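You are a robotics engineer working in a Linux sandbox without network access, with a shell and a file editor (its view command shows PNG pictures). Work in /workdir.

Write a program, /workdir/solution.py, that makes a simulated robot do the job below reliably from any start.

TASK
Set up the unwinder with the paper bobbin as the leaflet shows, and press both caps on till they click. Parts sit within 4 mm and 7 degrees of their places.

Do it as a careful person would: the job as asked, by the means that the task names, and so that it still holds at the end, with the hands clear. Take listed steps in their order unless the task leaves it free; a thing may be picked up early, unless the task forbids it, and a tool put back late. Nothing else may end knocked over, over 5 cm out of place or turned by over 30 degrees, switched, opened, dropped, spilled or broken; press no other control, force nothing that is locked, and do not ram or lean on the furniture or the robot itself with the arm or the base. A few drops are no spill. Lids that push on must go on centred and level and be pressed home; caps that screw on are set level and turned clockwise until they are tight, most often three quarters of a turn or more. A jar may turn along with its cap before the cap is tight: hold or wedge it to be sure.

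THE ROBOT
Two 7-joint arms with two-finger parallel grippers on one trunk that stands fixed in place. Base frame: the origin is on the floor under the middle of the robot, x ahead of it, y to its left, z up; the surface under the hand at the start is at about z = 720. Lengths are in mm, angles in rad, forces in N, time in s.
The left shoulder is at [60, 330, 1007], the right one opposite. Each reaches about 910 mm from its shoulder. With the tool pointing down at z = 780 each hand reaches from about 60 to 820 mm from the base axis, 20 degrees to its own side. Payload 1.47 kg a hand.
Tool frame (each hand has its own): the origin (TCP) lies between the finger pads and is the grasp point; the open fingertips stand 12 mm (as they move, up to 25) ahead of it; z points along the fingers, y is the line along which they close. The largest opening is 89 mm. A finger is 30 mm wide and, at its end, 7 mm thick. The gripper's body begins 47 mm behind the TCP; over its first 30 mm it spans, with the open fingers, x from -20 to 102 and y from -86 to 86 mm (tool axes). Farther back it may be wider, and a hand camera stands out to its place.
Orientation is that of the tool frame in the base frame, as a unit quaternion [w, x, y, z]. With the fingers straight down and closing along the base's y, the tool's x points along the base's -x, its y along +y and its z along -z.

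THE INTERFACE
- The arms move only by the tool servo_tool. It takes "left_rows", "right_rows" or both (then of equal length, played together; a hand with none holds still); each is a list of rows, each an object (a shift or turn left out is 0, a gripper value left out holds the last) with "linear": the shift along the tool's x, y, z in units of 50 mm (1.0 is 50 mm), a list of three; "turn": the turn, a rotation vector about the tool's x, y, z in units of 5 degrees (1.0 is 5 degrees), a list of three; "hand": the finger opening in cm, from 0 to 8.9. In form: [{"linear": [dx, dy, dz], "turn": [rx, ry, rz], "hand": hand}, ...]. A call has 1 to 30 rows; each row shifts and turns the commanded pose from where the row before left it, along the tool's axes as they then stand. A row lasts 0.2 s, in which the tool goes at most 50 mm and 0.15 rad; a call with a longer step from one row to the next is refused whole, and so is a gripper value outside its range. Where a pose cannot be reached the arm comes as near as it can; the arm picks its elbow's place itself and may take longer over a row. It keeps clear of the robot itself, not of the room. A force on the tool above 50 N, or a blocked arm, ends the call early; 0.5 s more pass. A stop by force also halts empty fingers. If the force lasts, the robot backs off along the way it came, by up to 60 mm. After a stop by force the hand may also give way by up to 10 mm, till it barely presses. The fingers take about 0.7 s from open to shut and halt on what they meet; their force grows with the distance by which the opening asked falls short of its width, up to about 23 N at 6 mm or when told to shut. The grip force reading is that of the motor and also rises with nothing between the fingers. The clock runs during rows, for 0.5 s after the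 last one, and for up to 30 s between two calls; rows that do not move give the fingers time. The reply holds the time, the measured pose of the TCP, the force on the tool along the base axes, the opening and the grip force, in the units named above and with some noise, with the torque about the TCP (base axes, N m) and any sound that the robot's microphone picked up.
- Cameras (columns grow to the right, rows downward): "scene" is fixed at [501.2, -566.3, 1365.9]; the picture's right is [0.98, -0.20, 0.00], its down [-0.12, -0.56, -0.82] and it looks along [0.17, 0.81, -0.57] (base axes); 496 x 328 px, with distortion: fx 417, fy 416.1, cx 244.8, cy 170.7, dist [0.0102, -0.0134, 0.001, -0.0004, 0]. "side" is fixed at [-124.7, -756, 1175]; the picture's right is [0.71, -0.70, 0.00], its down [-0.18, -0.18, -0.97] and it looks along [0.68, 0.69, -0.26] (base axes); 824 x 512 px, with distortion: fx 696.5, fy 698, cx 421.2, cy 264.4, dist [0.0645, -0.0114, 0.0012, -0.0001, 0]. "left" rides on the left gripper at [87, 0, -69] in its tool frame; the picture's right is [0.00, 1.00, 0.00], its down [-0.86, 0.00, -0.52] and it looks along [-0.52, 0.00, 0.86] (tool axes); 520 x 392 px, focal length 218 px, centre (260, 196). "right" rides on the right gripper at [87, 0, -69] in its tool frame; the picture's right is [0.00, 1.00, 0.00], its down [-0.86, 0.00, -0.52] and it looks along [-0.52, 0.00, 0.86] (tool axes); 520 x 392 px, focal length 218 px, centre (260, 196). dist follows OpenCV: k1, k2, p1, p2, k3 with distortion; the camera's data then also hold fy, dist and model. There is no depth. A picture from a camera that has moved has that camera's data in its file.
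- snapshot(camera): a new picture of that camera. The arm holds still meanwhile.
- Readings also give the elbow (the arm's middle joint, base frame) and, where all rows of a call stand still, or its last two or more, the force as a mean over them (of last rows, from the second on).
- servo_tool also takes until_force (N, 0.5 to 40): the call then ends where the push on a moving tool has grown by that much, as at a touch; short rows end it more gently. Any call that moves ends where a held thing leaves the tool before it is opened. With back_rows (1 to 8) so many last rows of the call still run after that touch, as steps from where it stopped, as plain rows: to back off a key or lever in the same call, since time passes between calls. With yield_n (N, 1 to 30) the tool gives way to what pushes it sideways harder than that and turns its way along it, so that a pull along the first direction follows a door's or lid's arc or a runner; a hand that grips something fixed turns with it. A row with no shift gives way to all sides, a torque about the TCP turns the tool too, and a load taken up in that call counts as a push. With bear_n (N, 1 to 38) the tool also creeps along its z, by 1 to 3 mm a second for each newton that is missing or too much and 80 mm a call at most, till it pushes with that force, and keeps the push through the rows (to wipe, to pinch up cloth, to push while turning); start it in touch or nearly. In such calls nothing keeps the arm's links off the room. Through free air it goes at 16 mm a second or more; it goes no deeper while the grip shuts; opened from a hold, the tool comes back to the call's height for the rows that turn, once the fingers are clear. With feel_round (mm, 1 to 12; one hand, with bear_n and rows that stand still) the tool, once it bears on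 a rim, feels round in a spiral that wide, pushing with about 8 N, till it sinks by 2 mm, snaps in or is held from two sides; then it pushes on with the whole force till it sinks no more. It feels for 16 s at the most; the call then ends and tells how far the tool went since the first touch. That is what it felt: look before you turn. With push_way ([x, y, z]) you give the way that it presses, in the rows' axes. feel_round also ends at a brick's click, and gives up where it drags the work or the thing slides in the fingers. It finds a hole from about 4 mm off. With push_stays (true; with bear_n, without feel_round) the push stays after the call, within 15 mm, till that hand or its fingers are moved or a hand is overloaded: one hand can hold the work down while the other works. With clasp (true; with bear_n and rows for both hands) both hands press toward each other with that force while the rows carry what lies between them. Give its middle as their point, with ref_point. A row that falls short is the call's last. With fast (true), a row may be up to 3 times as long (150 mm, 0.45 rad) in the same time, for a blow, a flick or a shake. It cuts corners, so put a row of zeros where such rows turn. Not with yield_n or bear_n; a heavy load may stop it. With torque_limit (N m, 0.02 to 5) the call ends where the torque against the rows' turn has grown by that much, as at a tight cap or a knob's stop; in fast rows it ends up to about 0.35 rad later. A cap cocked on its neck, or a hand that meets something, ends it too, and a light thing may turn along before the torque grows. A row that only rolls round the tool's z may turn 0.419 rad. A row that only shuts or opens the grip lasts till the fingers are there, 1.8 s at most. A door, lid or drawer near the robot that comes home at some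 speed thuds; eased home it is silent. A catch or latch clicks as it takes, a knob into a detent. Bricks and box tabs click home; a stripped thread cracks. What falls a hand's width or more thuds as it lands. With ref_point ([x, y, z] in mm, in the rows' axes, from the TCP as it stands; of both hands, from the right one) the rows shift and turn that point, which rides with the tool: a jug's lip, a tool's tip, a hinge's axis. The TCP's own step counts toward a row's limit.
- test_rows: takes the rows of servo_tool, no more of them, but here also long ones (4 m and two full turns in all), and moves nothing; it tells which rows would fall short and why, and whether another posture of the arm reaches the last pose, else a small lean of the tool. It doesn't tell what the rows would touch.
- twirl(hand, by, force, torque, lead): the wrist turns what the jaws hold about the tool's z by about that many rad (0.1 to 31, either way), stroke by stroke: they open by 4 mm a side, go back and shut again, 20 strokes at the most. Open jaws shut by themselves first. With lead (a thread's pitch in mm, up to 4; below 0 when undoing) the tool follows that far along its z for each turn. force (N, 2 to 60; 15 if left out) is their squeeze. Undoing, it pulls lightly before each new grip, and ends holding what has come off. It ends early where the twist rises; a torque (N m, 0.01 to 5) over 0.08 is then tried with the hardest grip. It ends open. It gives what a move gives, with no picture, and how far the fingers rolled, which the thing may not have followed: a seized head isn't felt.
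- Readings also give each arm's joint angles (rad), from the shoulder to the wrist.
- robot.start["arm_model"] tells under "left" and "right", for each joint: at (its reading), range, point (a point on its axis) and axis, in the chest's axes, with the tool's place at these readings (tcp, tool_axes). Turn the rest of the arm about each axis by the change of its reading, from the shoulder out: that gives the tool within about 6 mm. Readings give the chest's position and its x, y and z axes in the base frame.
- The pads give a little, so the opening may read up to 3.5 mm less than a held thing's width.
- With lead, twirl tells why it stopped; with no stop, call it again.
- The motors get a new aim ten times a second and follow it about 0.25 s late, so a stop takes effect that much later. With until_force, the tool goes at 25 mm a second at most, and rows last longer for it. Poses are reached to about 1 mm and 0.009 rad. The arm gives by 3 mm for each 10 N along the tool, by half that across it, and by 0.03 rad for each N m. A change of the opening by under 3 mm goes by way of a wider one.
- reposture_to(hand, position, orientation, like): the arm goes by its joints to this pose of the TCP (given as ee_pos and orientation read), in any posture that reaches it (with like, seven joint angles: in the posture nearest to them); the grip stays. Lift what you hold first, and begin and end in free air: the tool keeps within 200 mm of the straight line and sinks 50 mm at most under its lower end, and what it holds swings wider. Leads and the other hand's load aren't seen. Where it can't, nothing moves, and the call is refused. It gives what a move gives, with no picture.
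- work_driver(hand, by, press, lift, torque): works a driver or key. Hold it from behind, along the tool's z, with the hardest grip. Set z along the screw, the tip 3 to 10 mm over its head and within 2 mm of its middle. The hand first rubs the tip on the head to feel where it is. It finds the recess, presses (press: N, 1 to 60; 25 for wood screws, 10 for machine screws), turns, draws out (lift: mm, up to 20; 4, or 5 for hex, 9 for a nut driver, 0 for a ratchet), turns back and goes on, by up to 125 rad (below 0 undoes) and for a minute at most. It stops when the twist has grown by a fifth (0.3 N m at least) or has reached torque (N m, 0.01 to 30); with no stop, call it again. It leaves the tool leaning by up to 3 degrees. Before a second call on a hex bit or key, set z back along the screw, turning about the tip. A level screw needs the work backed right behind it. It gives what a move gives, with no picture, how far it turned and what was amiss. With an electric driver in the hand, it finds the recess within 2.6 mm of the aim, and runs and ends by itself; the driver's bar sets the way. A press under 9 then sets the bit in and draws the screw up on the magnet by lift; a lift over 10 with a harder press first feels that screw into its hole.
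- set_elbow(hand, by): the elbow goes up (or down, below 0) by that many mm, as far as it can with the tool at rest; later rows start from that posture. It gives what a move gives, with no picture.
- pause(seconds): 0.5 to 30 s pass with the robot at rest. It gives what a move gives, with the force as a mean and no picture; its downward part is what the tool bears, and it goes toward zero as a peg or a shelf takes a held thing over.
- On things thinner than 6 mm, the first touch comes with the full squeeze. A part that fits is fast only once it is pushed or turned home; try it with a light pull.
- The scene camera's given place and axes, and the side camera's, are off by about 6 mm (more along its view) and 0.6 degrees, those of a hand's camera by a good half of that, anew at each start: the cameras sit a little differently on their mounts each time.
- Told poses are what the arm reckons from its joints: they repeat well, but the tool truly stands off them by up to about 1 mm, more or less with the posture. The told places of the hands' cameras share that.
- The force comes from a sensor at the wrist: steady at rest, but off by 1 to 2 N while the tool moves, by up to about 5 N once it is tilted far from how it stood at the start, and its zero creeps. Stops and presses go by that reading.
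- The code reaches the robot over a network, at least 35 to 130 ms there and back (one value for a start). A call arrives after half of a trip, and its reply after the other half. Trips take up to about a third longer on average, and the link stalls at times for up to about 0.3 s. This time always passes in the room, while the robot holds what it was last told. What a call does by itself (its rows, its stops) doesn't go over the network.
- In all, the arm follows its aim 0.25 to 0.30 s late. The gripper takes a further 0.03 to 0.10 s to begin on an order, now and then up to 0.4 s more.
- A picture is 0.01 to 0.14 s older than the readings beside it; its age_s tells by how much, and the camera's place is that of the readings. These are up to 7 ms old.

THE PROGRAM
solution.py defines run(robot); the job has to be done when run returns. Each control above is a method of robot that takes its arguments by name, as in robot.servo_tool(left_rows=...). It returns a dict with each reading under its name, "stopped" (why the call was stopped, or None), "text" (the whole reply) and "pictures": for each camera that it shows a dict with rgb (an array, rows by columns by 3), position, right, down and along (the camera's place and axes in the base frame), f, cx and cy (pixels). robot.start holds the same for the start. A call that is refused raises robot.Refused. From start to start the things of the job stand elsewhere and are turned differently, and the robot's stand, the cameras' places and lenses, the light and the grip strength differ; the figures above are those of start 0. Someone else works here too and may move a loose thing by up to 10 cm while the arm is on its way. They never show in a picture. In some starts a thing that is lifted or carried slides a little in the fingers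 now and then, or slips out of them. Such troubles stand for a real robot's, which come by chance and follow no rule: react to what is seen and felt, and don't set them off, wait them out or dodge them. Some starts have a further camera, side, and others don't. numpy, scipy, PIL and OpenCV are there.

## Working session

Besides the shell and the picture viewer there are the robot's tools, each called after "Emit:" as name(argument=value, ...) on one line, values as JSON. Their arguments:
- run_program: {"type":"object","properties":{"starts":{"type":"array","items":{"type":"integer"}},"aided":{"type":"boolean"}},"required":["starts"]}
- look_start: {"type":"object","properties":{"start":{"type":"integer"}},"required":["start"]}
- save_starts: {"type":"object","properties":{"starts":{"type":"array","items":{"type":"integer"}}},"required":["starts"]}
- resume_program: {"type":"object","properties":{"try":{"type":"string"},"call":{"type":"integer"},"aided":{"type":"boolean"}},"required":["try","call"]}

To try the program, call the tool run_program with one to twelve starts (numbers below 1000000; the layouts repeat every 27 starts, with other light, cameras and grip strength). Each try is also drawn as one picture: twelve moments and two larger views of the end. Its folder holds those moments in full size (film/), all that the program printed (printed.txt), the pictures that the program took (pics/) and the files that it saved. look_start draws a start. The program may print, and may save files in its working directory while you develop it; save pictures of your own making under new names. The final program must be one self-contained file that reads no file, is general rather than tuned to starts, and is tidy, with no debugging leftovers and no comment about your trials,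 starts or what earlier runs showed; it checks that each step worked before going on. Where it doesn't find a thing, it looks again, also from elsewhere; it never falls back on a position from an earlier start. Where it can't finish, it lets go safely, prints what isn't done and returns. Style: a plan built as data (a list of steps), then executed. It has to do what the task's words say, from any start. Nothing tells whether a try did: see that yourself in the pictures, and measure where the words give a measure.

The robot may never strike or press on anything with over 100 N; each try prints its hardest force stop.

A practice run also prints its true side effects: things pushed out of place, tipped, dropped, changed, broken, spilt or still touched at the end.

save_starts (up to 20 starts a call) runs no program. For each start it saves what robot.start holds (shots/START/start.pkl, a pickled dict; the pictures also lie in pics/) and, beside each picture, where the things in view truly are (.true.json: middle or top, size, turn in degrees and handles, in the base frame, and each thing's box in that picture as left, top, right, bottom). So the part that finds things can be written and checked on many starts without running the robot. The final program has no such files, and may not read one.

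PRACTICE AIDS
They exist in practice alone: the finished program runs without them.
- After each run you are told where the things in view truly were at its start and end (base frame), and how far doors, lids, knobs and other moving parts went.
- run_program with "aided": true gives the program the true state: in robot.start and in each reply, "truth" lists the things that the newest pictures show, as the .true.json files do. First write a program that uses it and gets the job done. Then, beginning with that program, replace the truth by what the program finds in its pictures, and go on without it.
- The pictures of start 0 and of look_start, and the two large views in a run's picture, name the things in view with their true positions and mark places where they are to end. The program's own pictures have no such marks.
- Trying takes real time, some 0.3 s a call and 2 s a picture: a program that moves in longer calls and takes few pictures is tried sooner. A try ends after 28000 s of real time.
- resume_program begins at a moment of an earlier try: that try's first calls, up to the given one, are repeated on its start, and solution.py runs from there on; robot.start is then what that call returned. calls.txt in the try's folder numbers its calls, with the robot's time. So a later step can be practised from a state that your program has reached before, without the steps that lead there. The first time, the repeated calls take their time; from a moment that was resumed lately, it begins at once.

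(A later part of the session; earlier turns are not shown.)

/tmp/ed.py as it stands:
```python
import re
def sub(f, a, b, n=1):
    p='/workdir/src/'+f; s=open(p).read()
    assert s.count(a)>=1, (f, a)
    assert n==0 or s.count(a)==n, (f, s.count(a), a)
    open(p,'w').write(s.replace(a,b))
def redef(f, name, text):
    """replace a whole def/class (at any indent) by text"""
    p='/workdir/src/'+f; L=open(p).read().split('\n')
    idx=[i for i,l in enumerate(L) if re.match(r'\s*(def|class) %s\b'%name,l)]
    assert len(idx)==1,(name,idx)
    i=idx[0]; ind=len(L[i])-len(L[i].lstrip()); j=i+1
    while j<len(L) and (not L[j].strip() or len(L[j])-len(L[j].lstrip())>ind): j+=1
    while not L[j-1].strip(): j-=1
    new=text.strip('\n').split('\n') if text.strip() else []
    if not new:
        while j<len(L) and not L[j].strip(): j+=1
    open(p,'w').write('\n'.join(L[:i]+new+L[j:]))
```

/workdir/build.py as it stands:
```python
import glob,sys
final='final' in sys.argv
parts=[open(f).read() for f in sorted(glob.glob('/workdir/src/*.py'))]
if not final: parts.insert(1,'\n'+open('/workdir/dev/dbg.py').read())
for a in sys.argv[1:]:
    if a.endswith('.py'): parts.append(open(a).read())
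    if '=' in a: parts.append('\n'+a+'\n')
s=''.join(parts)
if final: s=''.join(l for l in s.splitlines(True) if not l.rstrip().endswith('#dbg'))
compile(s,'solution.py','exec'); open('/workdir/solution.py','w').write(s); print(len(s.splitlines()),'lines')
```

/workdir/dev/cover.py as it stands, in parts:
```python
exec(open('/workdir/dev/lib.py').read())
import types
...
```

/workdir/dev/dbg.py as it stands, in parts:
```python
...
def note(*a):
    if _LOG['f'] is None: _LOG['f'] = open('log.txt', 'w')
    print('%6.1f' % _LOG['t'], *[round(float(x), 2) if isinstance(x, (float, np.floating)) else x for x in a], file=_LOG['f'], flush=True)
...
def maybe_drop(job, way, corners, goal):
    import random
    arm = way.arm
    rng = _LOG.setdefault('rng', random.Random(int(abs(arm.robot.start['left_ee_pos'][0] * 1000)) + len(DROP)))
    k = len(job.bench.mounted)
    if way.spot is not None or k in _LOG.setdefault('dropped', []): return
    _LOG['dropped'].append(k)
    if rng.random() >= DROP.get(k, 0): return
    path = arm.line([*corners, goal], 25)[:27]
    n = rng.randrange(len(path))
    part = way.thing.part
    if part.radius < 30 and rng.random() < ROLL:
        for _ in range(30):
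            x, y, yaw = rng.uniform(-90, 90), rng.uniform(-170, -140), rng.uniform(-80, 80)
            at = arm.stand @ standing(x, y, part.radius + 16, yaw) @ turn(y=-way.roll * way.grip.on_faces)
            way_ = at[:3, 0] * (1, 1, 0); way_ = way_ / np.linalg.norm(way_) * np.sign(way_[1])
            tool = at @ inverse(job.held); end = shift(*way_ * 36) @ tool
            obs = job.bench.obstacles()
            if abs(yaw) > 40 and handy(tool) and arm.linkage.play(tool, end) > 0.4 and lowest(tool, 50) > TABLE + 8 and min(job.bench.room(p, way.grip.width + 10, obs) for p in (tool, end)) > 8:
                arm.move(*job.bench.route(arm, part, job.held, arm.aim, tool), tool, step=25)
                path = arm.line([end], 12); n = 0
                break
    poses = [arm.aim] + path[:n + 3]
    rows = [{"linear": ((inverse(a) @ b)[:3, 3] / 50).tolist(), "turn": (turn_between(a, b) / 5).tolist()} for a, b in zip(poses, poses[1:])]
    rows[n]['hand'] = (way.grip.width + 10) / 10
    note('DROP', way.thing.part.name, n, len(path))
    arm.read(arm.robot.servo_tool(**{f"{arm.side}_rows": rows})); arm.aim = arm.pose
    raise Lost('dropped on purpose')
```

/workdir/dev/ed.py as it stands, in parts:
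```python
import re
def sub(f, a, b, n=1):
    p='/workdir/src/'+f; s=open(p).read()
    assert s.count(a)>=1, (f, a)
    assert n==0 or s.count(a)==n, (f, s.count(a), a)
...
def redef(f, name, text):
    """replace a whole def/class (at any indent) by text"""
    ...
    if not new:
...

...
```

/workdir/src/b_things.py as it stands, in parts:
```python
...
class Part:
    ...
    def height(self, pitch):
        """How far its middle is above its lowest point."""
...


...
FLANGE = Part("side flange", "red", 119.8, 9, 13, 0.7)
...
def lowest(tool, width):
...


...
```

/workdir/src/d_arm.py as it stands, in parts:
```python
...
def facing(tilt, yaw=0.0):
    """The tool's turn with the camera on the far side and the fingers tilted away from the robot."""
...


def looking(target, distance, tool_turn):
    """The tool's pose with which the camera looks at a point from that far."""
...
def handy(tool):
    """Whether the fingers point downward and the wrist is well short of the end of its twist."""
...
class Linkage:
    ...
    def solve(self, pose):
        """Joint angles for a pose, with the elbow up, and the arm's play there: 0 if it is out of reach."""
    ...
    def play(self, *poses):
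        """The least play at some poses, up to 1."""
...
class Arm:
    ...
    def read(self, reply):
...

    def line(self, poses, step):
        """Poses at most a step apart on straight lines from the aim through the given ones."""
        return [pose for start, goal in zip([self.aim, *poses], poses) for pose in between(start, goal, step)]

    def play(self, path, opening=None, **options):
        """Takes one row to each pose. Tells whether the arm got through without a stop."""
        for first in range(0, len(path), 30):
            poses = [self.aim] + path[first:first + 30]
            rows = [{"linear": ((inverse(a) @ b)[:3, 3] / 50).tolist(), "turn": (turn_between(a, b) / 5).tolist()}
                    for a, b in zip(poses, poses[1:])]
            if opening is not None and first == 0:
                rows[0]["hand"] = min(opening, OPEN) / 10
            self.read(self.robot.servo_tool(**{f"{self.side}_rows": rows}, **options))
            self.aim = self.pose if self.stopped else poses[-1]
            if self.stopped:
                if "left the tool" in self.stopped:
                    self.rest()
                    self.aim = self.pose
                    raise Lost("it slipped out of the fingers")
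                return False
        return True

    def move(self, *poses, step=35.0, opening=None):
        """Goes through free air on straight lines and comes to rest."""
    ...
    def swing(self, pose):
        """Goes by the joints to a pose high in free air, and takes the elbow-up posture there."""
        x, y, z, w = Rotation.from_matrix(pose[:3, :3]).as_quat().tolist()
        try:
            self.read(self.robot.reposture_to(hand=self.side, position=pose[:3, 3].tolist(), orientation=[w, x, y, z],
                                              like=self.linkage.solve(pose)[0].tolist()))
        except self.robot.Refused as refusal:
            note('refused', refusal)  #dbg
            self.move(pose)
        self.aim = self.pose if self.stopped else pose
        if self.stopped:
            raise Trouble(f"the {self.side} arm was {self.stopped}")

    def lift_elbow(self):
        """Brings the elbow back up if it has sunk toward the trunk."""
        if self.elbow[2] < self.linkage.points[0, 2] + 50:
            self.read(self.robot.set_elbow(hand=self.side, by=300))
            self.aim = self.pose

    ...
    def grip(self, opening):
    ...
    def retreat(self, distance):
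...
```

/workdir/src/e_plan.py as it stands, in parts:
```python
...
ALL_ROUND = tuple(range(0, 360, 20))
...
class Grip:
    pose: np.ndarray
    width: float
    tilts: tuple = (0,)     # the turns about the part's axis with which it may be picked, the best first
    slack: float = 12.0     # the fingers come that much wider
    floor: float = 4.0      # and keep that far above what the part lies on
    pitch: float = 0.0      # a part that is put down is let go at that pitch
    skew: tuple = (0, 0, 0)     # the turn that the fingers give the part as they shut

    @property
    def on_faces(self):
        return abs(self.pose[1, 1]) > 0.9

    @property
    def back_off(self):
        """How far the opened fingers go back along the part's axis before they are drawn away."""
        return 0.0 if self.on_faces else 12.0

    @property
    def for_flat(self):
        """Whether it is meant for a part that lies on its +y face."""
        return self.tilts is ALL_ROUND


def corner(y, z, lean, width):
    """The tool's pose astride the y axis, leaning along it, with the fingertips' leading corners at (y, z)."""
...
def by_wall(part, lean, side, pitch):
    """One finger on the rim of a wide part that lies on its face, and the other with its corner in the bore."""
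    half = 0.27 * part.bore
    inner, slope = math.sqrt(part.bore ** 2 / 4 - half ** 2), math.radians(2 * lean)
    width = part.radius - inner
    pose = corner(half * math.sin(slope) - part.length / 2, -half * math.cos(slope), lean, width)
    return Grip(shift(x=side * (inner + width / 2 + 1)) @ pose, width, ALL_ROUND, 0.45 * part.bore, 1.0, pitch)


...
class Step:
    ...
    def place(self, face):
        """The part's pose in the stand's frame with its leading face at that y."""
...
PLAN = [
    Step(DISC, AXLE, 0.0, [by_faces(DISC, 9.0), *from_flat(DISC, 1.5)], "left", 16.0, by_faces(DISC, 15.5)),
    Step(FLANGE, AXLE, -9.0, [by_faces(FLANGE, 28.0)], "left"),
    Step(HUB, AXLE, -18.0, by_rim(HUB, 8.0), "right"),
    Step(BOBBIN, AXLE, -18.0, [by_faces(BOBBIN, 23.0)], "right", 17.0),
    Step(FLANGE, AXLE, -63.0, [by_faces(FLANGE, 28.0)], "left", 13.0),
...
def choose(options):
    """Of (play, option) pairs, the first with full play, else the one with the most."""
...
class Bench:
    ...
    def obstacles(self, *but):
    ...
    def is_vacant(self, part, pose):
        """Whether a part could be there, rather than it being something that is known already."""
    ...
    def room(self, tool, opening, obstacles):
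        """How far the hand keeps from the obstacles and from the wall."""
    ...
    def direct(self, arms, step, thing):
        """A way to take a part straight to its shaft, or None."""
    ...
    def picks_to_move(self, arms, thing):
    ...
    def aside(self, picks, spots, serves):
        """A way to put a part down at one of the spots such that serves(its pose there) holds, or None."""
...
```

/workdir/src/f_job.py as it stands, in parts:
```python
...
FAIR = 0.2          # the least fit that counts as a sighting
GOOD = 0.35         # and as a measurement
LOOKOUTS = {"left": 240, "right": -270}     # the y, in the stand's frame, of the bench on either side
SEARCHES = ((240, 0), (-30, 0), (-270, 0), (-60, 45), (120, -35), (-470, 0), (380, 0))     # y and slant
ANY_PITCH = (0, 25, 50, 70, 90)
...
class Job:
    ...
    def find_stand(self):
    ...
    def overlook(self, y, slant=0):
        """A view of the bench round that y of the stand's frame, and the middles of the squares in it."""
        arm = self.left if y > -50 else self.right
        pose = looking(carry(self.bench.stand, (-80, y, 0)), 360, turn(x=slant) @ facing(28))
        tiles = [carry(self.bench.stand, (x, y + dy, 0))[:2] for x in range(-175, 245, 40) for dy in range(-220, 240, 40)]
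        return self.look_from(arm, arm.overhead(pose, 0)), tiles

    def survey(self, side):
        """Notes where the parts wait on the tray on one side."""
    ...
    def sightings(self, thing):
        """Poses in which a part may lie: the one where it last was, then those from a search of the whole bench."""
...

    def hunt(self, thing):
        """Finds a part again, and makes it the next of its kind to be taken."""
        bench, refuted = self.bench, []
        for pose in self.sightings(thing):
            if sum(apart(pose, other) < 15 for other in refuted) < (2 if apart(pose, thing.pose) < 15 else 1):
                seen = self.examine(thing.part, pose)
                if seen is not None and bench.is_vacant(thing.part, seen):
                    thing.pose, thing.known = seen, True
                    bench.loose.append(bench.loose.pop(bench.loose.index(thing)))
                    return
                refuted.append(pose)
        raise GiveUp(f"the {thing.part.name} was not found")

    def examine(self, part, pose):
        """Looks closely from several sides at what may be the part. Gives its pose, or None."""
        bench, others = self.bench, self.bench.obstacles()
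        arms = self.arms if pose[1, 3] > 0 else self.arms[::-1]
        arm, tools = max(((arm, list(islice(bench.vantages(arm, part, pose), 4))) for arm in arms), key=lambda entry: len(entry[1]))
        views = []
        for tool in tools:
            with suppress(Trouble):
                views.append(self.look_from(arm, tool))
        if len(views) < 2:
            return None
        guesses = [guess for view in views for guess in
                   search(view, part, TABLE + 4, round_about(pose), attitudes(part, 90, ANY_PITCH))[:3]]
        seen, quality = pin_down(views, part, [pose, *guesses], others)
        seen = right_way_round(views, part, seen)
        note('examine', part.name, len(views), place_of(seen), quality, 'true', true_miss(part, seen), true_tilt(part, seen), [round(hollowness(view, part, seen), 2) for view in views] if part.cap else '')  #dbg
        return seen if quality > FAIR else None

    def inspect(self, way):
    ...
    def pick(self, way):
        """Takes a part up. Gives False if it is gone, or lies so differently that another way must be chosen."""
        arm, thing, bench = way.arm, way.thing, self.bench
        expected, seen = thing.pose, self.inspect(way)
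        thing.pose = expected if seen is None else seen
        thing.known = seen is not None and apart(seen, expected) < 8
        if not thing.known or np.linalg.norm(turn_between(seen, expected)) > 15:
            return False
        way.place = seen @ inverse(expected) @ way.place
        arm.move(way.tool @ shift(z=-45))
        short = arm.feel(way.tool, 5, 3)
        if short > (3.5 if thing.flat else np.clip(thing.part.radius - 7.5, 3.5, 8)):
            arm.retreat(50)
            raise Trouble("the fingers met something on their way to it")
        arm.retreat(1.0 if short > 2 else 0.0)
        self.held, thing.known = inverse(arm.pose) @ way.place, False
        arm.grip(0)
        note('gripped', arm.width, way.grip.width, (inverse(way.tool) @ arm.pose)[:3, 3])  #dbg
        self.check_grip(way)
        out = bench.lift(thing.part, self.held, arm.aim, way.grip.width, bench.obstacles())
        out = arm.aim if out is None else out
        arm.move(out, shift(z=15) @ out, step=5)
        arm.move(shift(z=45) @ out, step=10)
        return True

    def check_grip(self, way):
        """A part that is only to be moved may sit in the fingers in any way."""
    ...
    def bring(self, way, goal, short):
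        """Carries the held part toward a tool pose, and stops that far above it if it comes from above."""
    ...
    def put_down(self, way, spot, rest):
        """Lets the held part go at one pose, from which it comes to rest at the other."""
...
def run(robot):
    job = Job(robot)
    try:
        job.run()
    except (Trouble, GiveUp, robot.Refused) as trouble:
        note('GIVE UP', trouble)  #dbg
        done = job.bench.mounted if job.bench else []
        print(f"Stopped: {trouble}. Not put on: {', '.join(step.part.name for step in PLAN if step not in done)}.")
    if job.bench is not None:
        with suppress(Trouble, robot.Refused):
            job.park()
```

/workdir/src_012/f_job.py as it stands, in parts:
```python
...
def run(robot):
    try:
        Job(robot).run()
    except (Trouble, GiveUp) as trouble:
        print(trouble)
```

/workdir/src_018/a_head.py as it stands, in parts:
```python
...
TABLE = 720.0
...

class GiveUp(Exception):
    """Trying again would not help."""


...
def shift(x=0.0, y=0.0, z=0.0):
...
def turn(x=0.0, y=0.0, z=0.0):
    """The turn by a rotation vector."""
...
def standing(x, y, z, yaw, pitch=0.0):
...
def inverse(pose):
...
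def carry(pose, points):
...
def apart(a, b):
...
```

```bash
cd /workdir && python3 - <<'EOF'
exec(open('/workdir/dev/ed.py').read())
sub(E,'''    skew: tuple = (0, 0, 0)     # the turn that the fingers give the part as they shut
''','''    skew: tuple = (0, 0, 0)     # the turn that the fingers give the part as they shut
    shut: float = 0.0       # the opening that they are told to take
''')
sub(F,'''        self.held, thing.known = inverse(arm.pose) @ way.place, False
        arm.grip(0)
''','''        self.held, thing.known = inverse(arm.pose) @ way.place, False
        arm.grip(way.grip.shut)
''')
redef(F,'hunt','''
    def hunt(self, thing):
        """Finds a part again, and makes it the next of its kind to be taken. A poor likeness is the last resort."""
        bench, examined, found, best = self.bench, [], None, FAIR
        for pose in self.sightings(thing):
            if sum(apart(pose, other) < 15 for other in examined) < (2 if apart(pose, thing.pose) < 15 else 1):
                examined.append(pose)
                seen, quality = self.examine(thing.part, pose)
                if quality > best and bench.is_vacant(thing.part, seen):
                    found, best = seen, quality
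            if best > GOOD:
                break
        if found is None:
            raise GiveUp(f"the {thing.part.name} was not found")
        thing.pose, thing.known = found, True
        bench.loose.append(bench.loose.pop(bench.loose.index(thing)))
''')
sub(F,'Gives its pose, or None."""\n        bench, others = self.bench, self.bench.obstacles()','Gives its pose and how well it fits."""\n        bench, others = self.bench, self.bench.obstacles()')
sub(F,'''        if len(views) < 2:
            return None
''','''        if len(views) < 2:
            return pose, 0.0
''')
sub(F,"        return seen if quality > FAIR else None\n","        return seen, quality\n")
sub(F,"(-60, 45), (120, -35), (-470, 0), (380, 0))","(-60, 45), (110, -25), (-470, 0), (380, 20), (-60, 62))")
sub(F,'''        arm = self.left if y > -50 else self.right
''','''        arm = self.left if y > -50 else self.right
''')
sub(D,'''    def line(self, poses, step):''','''    def order(self, control, **arguments):
        try:
            self.read(control(**arguments))
        except self.robot.Refused as refusal:
            raise Refused(f"the {self.side} arm refused: {refusal}") from refusal

    def line(self, poses, step):''')
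sub(D,'''self.read(self.robot.servo_tool(**{f"{self.side}_rows": rows}, **options))''','''self.order(self.robot.servo_tool, **{f"{self.side}_rows": rows}, **options)''')
sub(D,'''            self.read(self.robot.reposture_to(hand=self.side, position=pose[:3, 3].tolist(), orientation=[w, x, y, z],
                                              like=self.linkage.solve(pose)[0].tolist()))
        except self.robot.Refused as refusal:
            note('refused', refusal)  #dbg
''','''            self.order(self.robot.reposture_to, hand=self.side, position=pose[:3, 3].tolist(), orientation=[w, x, y, z],
                       like=self.linkage.solve(pose)[0].tolist())
        except Refused:
            note('refused')  #dbg
''')
sub(D,'''            self.read(self.robot.set_elbow(hand=self.side, by=300))
''','''            with suppress(Refused):
                self.order(self.robot.set_elbow, hand=self.side, by=300)
''')
sub(A,'''class GiveUp(''','''class Refused(Trouble):
    """The robot would not take an order."""


class GiveUp(''')
sub(F,"except (Trouble, GiveUp, robot.Refused) as trouble:","except (Trouble, GiveUp) as trouble:")
sub(F,"suppress(Trouble, robot.Refused)","suppress(Trouble)")
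EOF
python3 dev/cover.py 7 55.7 | head -8; python3 dev/cover.py 7 255.7 | cut -c1-75 | awk 'NR<9 || NR%3==0'
cat > dev/x4.py <<'E'

def wall2(part, lean, side, share, squeeze):
    half = share * part.bore
    inner, slope = math.sqrt(part.bore ** 2 / 4 - half ** 2), math.radians(2 * lean)
    width = part.radius - inner
    pose = corner(half * math.sin(slope) - part.length / 2, -half * math.cos(slope), lean, width)
    return Grip(shift(x=side * (inner + width / 2 + 1)) @ pose, width, ALL_ROUND, 0.45 * part.bore, 1.0, 0, shut=max(0, width - squeeze))

def run(robot):
    import random
    job = Job(robot); job.find_stand()
    for side in ("right", "left"): job.survey(side)
    b = job.bench; arm = job.left
    thing = [t for t in b.loose if t.part is FLANGE][-1]
    way = b.direct([arm], PLAN[1], thing); assert job.pick(way)
    tiles = [(x, y) for x in (-60, -30, 0) for y in (-130, -150, -170, 130)]
    home = carry(b.stand, (-50, -140, 0))
    spot = standing(home[0], home[1] + 20, TABLE + FLANGE.height(50), 0, 50)
    job.put_down(way, spot, standing(*home[:2], TABLE + 4.5, 0, 90))
    rng = random.Random(int(b.stand[1, 3] * 100))
    sets = [(45, s, q) for s in (0.27, 0.2) for q in (99, 3.5, 2.0)]
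    order = sets * 2; rng.shuffle(order)
    for lean, share, squeeze in order:
        thing.known = False; stage = 'find'; way = None
        try:
            job.hunt(thing)
            if not thing.flat:
                way = b.picks_to_move(job.arms, thing)[0]; job.pick(way)
                job.put_down(way, spot, standing(*home[:2], TABLE + 4.5, 0, 90)); job.hunt(thing)
            grips = [wall2(FLANGE, lean, side, share, squeeze) for side in (1, -1)]
            picks = [w for _, w in sorted((b.picks(a, thing, g, thing.ends) for g in grips for a in job.arms), key=lambda e: -e[0]) if w]
            way = b.aside(picks, [home[:2], home[:2] + (30, 0), home[:2] + (0, 20)], lambda r: True)
            if way is None: print('no way'); break
            stage = 'pick'
            if not job.pick(way): print('moved'); continue
            a = way.arm; w0 = a.width; stage = 'raise'; up = a.aim
            job.bring(way, way.spot @ inverse(job.held), 25); w1 = a.width; stage = 'hold'
            a.move(shift(x=60) @ a.aim, a.aim, step=25); job.check_grip(way); stage = 'back'
            flat = shift(*(home[:2] - way.place[:2, 3]), TABLE + 4.5 - way.place[2, 3]) @ way.place
            job.put_down(way, flat, flat); stage = 'OK'
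            print(lean, share, squeeze, stage, w0, w1)
        except Trouble as e:
            print(lean, share, squeeze, 'FAIL', stage)
            if way: way.thing.known = False
            job.held = None
            with suppress(Trouble): job.busy.retreat(40)
        except GiveUp as e:
            print(e); break
E
python3 build.py dev/x4.py
```

```text
(-80, 240, 0, 28, 360) left [601. 296. 977.] 1.0 True
(-80, -30, 0, 28, 360) left [601.  26. 977.] 1.0 True
(-80, -270, 0, 28, 360) right [ 601. -214.  977.] 1.0 True
(-80, -60, 45, 28, 360) right [ 601. -186.  902.] 1.0 True
(-80, 110, -25, 28, 360) left [601. 274. 953.] 1.0 True
(-80, -470, 0, 28, 360) right [ 601. -414.  977.] 1.0 True
(-80, 380, 20, 28, 360) left [601. 348. 961.] 1.0 True
(-80, -60, 62, 28, 360) right [ 601. -231.  841.] 1.0 True
(-80, 240, 0, 28, 360) left [601. 496. 977.] 1.0 True
(-80, -30, 0, 28, 360) left [601. 226. 977.] 1.0 True
(-80, -270, 0, 28, 360) right [601. -14. 977.] 1.0 True
(-80, -60, 45, 28, 360) right [601.  14. 902.] 0.87 True
(-80, 110, -25, 28, 360) left [601. 474. 953.] 1.0 True
(-80, -470, 0, 28, 360) right [ 601. -214.  977.] 1.0 True
(-80, 380, 20, 28, 360) left [601. 548. 961.] 0.98 True
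(-80, -60, 62, 28, 360) right [601. -31. 841.] 1.0 True
 180 1222222222222222222222111122333333333333333334343333444444432222222222
 135 2222222222222333333333334444444444444443334455556655444444444444433333
  90 2222222233333333333334444444444444444444334444344455543333444444455555
  45 22222223333333333334444444444444444444442#########22333333334445555555
   0 22222223333333333344444444444444444444442#########12233333344455555555
 -45 22222223333333333344444444444444444444443#########23333333444455555555
 -90 22222223333333333344444444444444444444443#########22233344444455555555
-135 2222222333333333334333333334444444444455556666666666666654444455555554
-180 2221112222333333222233223333343333333334434466666666664333333444444433
1882 lines
```

```bash
cd /workdir && python3 - <<'EOF'
exec(open('/workdir/dev/ed.py').read())
sub(F,", (380, 20), (-60, 62))",", (380, 20))")
exec(open('/workdir/dev/lib.py').read())
for y,s in SEARCHES: print(y,s,lowest(looking((625,y,720),360,turn(x=s)@facing(28)),89))
EOF
python3 build.py dev/x4.py
```

```text
240 0 958.6978022217438
-30 0 958.6978022217438
-270 0 958.6978022217438
-60 45 852.3688353742133
110 -25 914.5688364224545
-470 0 958.6978022217438
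380 20 926.688525964315
1882 lines
```

Emit:
run_program(starts=[5,7,8,9], aided=true)

```text
start 5: the program crashed; ended at 81 s after 49 calls; force stops 0; side effects: unw flange1 is still touched; picture: runs/022_start5/film.png
truly, at the start (base frame, mm): brake disc middle [655.0, 281.0, 752.0], turned 168.0 degrees; side flange middle [756.0, 295.0, 787.0], turned 168.0 degrees; wooden hub middle [684.0, -163.0, 746.0], turned -131.0 degrees; paper bobbin middle [810.0, -197.0, 777.0], turned -131.0 degrees; side flange middle [741.0, 227.0, 787.0], turned 168.0 degrees; guide roller middle [602.0, 293.0, 740.0], turned 168.0 degrees; axle cap middle [720.0, -255.0, 742.0], turned 69.0 degrees; pin cap middle [657.0, -239.0, 738.0], turned -60.0 degrees; flange rack middle [699.0, 272.0, 739.0], turned -102.0 degrees
truly, at the end (base frame, mm): brake disc middle [655.0, 281.0, 752.0], turned -113.0 degrees; side flange middle [756.0, 295.0, 787.0], turned -112.0 degrees; wooden hub middle [684.0, -163.0, 746.0], turned -131.0 degrees; paper bobbin middle [810.0, -197.0, 777.0], turned -131.0 degrees; side flange middle [741.0, 238.0, 1000.0], turned 140.0 degrees; guide roller middle [602.0, 293.0, 740.0], turned -113.0 degrees; axle cap middle [720.0, -255.0, 742.0], turned 69.0 degrees; pin cap middle [657.0, -239.0, 738.0], turned -60.0 degrees; flange rack middle [699.0, 272.0, 739.0], turned -102.0 degrees
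Traceback (most recent call last):
  File "solution.py", line 1853, in run
    job.put_down(way, spot, standing(*home[:2], TABLE + 4.5, 0, 90))
    ~~~~~~~~~~~~^^^^^^^^^^^^^^^^^^^^^^^^^^^^^^^^^^^^^^^^^^^^^^^^^^^^
  File "solution.py", line 1612, in put_down
    self.bring(way, spot @ inverse(self.held), 25)
    ~~~~~~~~~~^^^^^^^^^^^^^^^^^^^^^^^^^^^^^^^^^^^^
  File "solution.py", line 1606, in bring
    arm.move(*corners, shift(z=min(short, corners[-1][2, 3] - goal[2, 3])) @ goal, step=25)
    ~~~~~~~~^^^^^^^^^^^^^^^^^^^^^^^^^^^^^^^^^^^^^^^^^^^^^^^^^^^^^^^^^^^^^^^^^^^^^^^^^^^^^^^
  File "solution.py", line 898, in move
    raise Trouble(f"the {self.side} arm did not get where it was sent")
<run_path>.Trouble: the left arm did not get where it was sent

start 7: the program crashed; ended at 85 s after 48 calls; force stops 0; side effects: unw flange1 is still touched; picture: runs/022_start7/film.png
truly, at the start (base frame, mm): brake disc middle [654.0, 305.0, 752.0], turned -176.0 degrees; side flange middle [746.0, 348.0, 787.0], turned -176.0 degrees; wooden hub middle [630.0, -81.0, 746.0], turned -131.0 degrees; paper bobbin middle [756.0, -115.0, 777.0], turned -131.0 degrees; side flange middle [751.0, 278.0, 787.0], turned -176.0 degrees; guide roller middle [599.0, 301.0, 740.0], turned -176.0 degrees; axle cap middle [666.0, -173.0, 742.0], turned 68.0 degrees; pin cap middle [603.0, -157.0, 738.0], turned -60.0 degrees; bobbin cradle middle [695.0, -132.0, 730.0], turned -103.0 degrees
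truly, at the end (base frame, mm): brake disc middle [654.0, 305.0, 752.0], turned -100.0 degrees; side flange middle [746.0, 348.0, 787.0], turned -101.0 degrees; wooden hub middle [630.0, -81.0, 746.0], turned -131.0 degrees; paper bobbin middle [756.0, -115.0, 777.0], turned -131.0 degrees; side flange middle [438.0, 127.0, 1011.0], turned 121.0 degrees; guide roller middle [599.0, 301.0, 740.0], turned -100.0 degrees; axle cap middle [666.0, -173.0, 742.0], turned 68.0 degrees; pin cap middle [603.0, -157.0, 738.0], turned -60.0 degrees
Traceback (most recent call last):
  File "solution.py", line 1853, in run
    job.put_down(way, spot, standing(*home[:2], TABLE + 4.5, 0, 90))
    ~~~~~~~~~~~~^^^^^^^^^^^^^^^^^^^^^^^^^^^^^^^^^^^^^^^^^^^^^^^^^^^^
  File "solution.py", line 1612, in put_down
    self.bring(way, spot @ inverse(self.held), 25)
    ~~~~~~~~~~^^^^^^^^^^^^^^^^^^^^^^^^^^^^^^^^^^^^
  File "solution.py", line 1606, in bring
    arm.move(*corners, shift(z=min(short, corners[-1][2, 3] - goal[2, 3])) @ goal, step=25)
    ~~~~~~~~^^^^^^^^^^^^^^^^^^^^^^^^^^^^^^^^^^^^^^^^^^^^^^^^^^^^^^^^^^^^^^^^^^^^^^^^^^^^^^^
  File "solution.py", line 898, in move
    raise Trouble(f"the {self.side} arm did not get where it was sent")
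<run_path>.Trouble: the left arm did not get where it was sent

start 8: the program crashed; ended at 80 s after 48 calls; force stops 0; side effects: unw flange1 is still touched; picture: runs/022_start8/film.png
truly, at the start (base frame, mm): brake disc middle [645.0, 271.0, 752.0], turned -174.0 degrees; side flange middle [736.0, 315.0, 787.0], turned -174.0 degrees; wooden hub middle [688.0, -101.0, 746.0], turned -153.0 degrees; paper bobbin middle [792.0, -179.0, 777.0], turned -153.0 degrees; side flange middle [743.0, 245.0, 787.0], turned -174.0 degrees; guide roller middle [591.0, 265.0, 740.0], turned -174.0 degrees; axle cap middle [687.0, -199.0, 742.0], turned 47.0 degrees; pin cap middle [634.0, -161.0, 738.0], turned -82.0 degrees
truly, at the end (base frame, mm): brake disc middle [645.0, 271.0, 752.0], turned -94.0 degrees; side flange middle [736.0, 315.0, 787.0], turned -94.0 degrees; wooden hub middle [688.0, -101.0, 746.0], turned -153.0 degrees; paper bobbin middle [792.0, -179.0, 777.0], turned -153.0 degrees; side flange middle [441.0, 125.0, 1007.0], turned 121.0 degrees; guide roller middle [591.0, 265.0, 740.0], turned -94.0 degrees; axle cap middle [687.0, -199.0, 742.0], turned 47.0 degrees; pin cap middle [634.0, -161.0, 738.0], turned -82.0 degrees; flange rack middle [690.0, 275.0, 739.0], turned -84.0 degrees
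Traceback (most recent call last):
  File "solution.py", line 1853, in run
    job.put_down(way, spot, standing(*home[:2], TABLE + 4.5, 0, 90))
    ~~~~~~~~~~~~^^^^^^^^^^^^^^^^^^^^^^^^^^^^^^^^^^^^^^^^^^^^^^^^^^^^
  File "solution.py", line 1612, in put_down
    self.bring(way, spot @ inverse(self.held), 25)
    ~~~~~~~~~~^^^^^^^^^^^^^^^^^^^^^^^^^^^^^^^^^^^^
  File "solution.py", line 1606, in bring
    arm.move(*corners, shift(z=min(short, corners[-1][2, 3] - goal[2, 3])) @ goal, step=25)
    ~~~~~~~~^^^^^^^^^^^^^^^^^^^^^^^^^^^^^^^^^^^^^^^^^^^^^^^^^^^^^^^^^^^^^^^^^^^^^^^^^^^^^^^
  File "solution.py", line 898, in move
    raise Trouble(f"the {self.side} arm did not get where it was sent")
<run_path>.Trouble: the left arm did not get where it was sent

start 9: the program crashed; ended at 88 s after 49 calls; force stops 0; side effects: unw flange1 is still touched; picture: runs/022_start9/film.png
truly, at the start (base frame, mm): brake disc middle [659.0, 229.0, 752.0], turned -156.0 degrees; side flange middle [732.0, 299.0, 787.0], turned -156.0 degrees; wooden hub middle [610.0, -226.0, 746.0], turned -120.0 degrees; paper bobbin middle [740.0, -235.0, 777.0], turned -120.0 degrees; side flange middle [760.0, 235.0, 787.0], turned -156.0 degrees; guide roller middle [608.0, 207.0, 740.0], turned -156.0 degrees; axle cap middle [662.0, -308.0, 742.0], turned 79.0 degrees; pin cap middle [598.0, -305.0, 738.0], turned -49.0 degrees; flange rack middle [700.0, 247.0, 739.0], turned -66.0 degrees; brown mailer left front ear middle [566.0, -747.0, 721.0], turned to -0.0 degrees (shut 90.0, open 0.0)
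truly, at the end (base frame, mm): brake disc middle [659.0, 229.0, 752.0], turned -76.0 degrees; side flange middle [732.0, 299.0, 787.0], turned -76.0 degrees; wooden hub middle [610.0, -226.0, 746.0], turned -120.0 degrees; paper bobbin middle [740.0, -235.0, 777.0], turned -120.0 degrees; side flange middle [646.0, 253.0, 1003.0], turned 102.0 degrees; guide roller middle [608.0, 207.0, 740.0], turned -76.0 degrees; axle cap middle [662.0, -308.0, 742.0], turned 79.0 degrees; pin cap middle [598.0, -305.0, 738.0], turned -49.0 degrees; flange rack middle [700.0, 247.0, 739.0], turned -66.0 degrees; bobbin cradle middle [684.0, -263.0, 730.0], turned -92.0 degrees
truly, parts that move: brown mailer left front ear turns from 90 (shut) to 0 (open) degrees: -0 at the start, -0 to -0 on the way, -0 at the end
Traceback (most recent call last):
  File "solution.py", line 1853, in run
    job.put_down(way, spot, standing(*home[:2], TABLE + 4.5, 0, 90))
    ~~~~~~~~~~~~^^^^^^^^^^^^^^^^^^^^^^^^^^^^^^^^^^^^^^^^^^^^^^^^^^^^
  File "solution.py", line 1612, in put_down
    self.bring(way, spot @ inverse(self.held), 25)
    ~~~~~~~~~~^^^^^^^^^^^^^^^^^^^^^^^^^^^^^^^^^^^^
  File "solution.py", line 1606, in bring
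    arm.move(*corners, shift(z=min(short, corners[-1][2, 3] - goal[2, 3])) @ goal, step=25)
    ~~~~~~~~^^^^^^^^^^^^^^^^^^^^^^^^^^^^^^^^^^^^^^^^^^^^^^^^^^^^^^^^^^^^^^^^^^^^^^^^^^^^^^^
  File "solution.py", line 898, in move
    raise Trouble(f"the {self.side} arm did not get where it was sent")
<run_path>.Trouble: the left arm did not get where it was sent
```

```bash
cd /workdir && python3 - <<'EOF'
s=open('/workdir/dev/x4.py').read()
a=s.index("    tiles = [(x, y)"); b=s.index("    rng = random")
s=s[:a]+'''    home = carry(b.stand, (-50, -135, 0))
    def lay(way):
        opts = []
        for pitch, yaw, roll in product((-25, 25), (0, 180, 30, -30), (0, 25)):
            spot = standing(*home[:2], TABLE + FLANGE.height(pitch), yaw, pitch) @ turn(y=-roll)
            tool = spot @ inverse(job.held)
            if handy(tool) and b.room(tool, 20, b.obstacles(way.thing)) > 20: opts.append((way.arm.linkage.play(tool, shift(z=140) @ tool), spot))
        spot = choose(opts)[1]
        job.put_down(way, spot, standing(*home[:2], TABLE + 4.5, 0, 90))
    lay(way)
'''+s[b:]
s=s.replace("job.put_down(way, spot, standing(*home[:2], TABLE + 4.5, 0, 90)); job.hunt(thing)","lay(way); job.hunt(thing)")
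s=s.replace("def run(robot):","def run(robot):\n    try: test(robot)\n    except Exception as e: print('ERR', repr(e))\n\ndef test(robot):")
open('/workdir/dev/x4.py','w').write(s)
EOF
python3 build.py dev/x4.py
```

```text
1892 lines
```

Emit:
run_program(starts=[5,7], aided=true)

```text
start 5: the program ran to its end; ended at 992 s after 466 calls; force stops 0; side effects: none; picture: runs/023_start5/film.png
truly, at the start (base frame, mm): brake disc middle [655.0, 281.0, 752.0], turned 168.0 degrees; side flange middle [756.0, 295.0, 787.0], turned 168.0 degrees; wooden hub middle [684.0, -163.0, 746.0], turned -131.0 degrees; paper bobbin middle [810.0, -197.0, 777.0], turned -131.0 degrees; side flange middle [741.0, 227.0, 787.0], turned 168.0 degrees; guide roller middle [602.0, 293.0, 740.0], turned 168.0 degrees; axle cap middle [720.0, -255.0, 742.0], turned 69.0 degrees; pin cap middle [657.0, -239.0, 738.0], turned -60.0 degrees; flange rack middle [699.0, 272.0, 739.0], turned -102.0 degrees
truly, at the end (base frame, mm): brake disc middle [655.0, 281.0, 752.0], turned -130.0 degrees; side flange middle [756.0, 295.0, 787.0], turned -128.0 degrees; wooden hub middle [684.0, -180.0, 746.0], turned 172.0 degrees; paper bobbin middle [812.0, -204.0, 778.0], turned 172.0 degrees; side flange middle [646.0, -88.0, 729.0], turned -24.0 degrees; guide roller middle [602.0, 293.0, 740.0], turned -132.0 degrees; axle cap middle [727.0, -268.0, 743.0], turned 171.0 degrees; pin cap middle [663.0, -258.0, 739.0], turned 172.0 degrees; bobbin cradle middle [753.0, -226.0, 730.0], turned -98.0 degrees; leaflet middle [1016.0, -56.0, 853.0], turned -86.0 degrees; flange rack middle [699.0, 272.0, 739.0], turned -102.0 degrees; orange packet middle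 [655.0, -550.0, 728.0], turned -6.0 degrees
45 0.27 99 FAIL pick
45 0.2 3.5 OK 52.5 52.5
45 0.2 99 FAIL pick
45 0.27 3.5 OK 52.5 52.5
45 0.27 3.5 OK 50.8 50.8
45 0.27 2.0 OK 51.9 51.9
45 0.2 2.0 OK 51.9 51.9
45 0.2 99 FAIL pick
45 0.2 3.5 OK 49.9 49.9
45 0.27 2.0 OK 51.9 51.9
45 0.2 2.0 OK 51.9 51.9
45 0.27 99 FAIL pick

start 7: the program ran to its end; ended at 124 s after 71 calls; force stops 0; side effects: none; picture: runs/023_start7/film.png
truly, at the start (base frame, mm): brake disc middle [654.0, 305.0, 752.0], turned -176.0 degrees; side flange middle [746.0, 348.0, 787.0], turned -176.0 degrees; wooden hub middle [630.0, -81.0, 746.0], turned -131.0 degrees; paper bobbin middle [756.0, -115.0, 777.0], turned -131.0 degrees; side flange middle [751.0, 278.0, 787.0], turned -176.0 degrees; guide roller middle [599.0, 301.0, 740.0], turned -176.0 degrees; axle cap middle [666.0, -173.0, 742.0], turned 68.0 degrees; pin cap middle [603.0, -157.0, 738.0], turned -60.0 degrees; bobbin cradle middle [695.0, -132.0, 730.0], turned -103.0 degrees
truly, at the end (base frame, mm): brake disc middle [654.0, 305.0, 752.0], turned -105.0 degrees; side flange middle [746.0, 348.0, 787.0], turned -108.0 degrees; wooden hub middle [628.0, -87.0, 746.0], turned -142.0 degrees; paper bobbin middle [756.0, -115.0, 777.0], turned -119.0 degrees; side flange middle [669.0, -5.0, 729.0], turned -96.0 degrees; guide roller middle [599.0, 301.0, 740.0], turned -105.0 degrees; axle cap middle [666.0, -173.0, 742.0], turned 66.0 degrees; pin cap middle [603.0, -157.0, 738.0], turned -61.0 degrees; bobbin cradle middle [695.0, -132.0, 730.0], turned -103.0 degrees; flange rack middle [698.0, 309.0, 739.0], turned -86.0 degrees; leaflet middle [1028.0, 192.0, 853.0], turned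 -79.0 degrees
no way
```

```bash
cd /workdir && python3 - <<'EOF'
exec(open('/workdir/dev/ed.py').read())
sub(E,'''    """One finger on the rim of a wide part that lies on its face, and the other with its corner in the bore."""
''','''    """One finger on the rim of a wide part that lies on its face, and the other with its corner in the bore.

    The squeeze is light, since a hard one would wedge the corner out.
    """
''')
sub(E,'''    return Grip(shift(x=side * (inner + width / 2 + 1)) @ pose, width, ALL_ROUND, 0.45 * part.bore, 1.0, pitch)
''','''    return Grip(shift(x=side * (inner + width / 2 + 1)) @ pose, width, ALL_ROUND, slack=0.45 * part.bore, floor=1.0,
                pitch=pitch, shut=width - 2.8)
''')
s=open('/workdir/dev/dbg.py').read()
s=s.replace("    part = way.thing.part\n    if part.radius < 30","    part = way.thing.part\n    if rng.random() < 0.5:\n        arm.move(*corners, shift(z=min(15, corners[-1][2, 3] - goal[2, 3])) @ goal, step=25)\n        path = [shift(rng.uniform(-12, 12), rng.uniform(-6, 0), 0) @ arm.aim] * 3; n = 0\n    elif part.radius < 30")
open('/workdir/dev/dbg.py','w').write(s)
EOF
cp -r src src_023; python3 build.py "DROP={0:.35,1:.35,2:.35,3:.35,4:.35,5:.35,6:.35,7:.35}" "ROLL=0.2"
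```

```text
1845 lines
```

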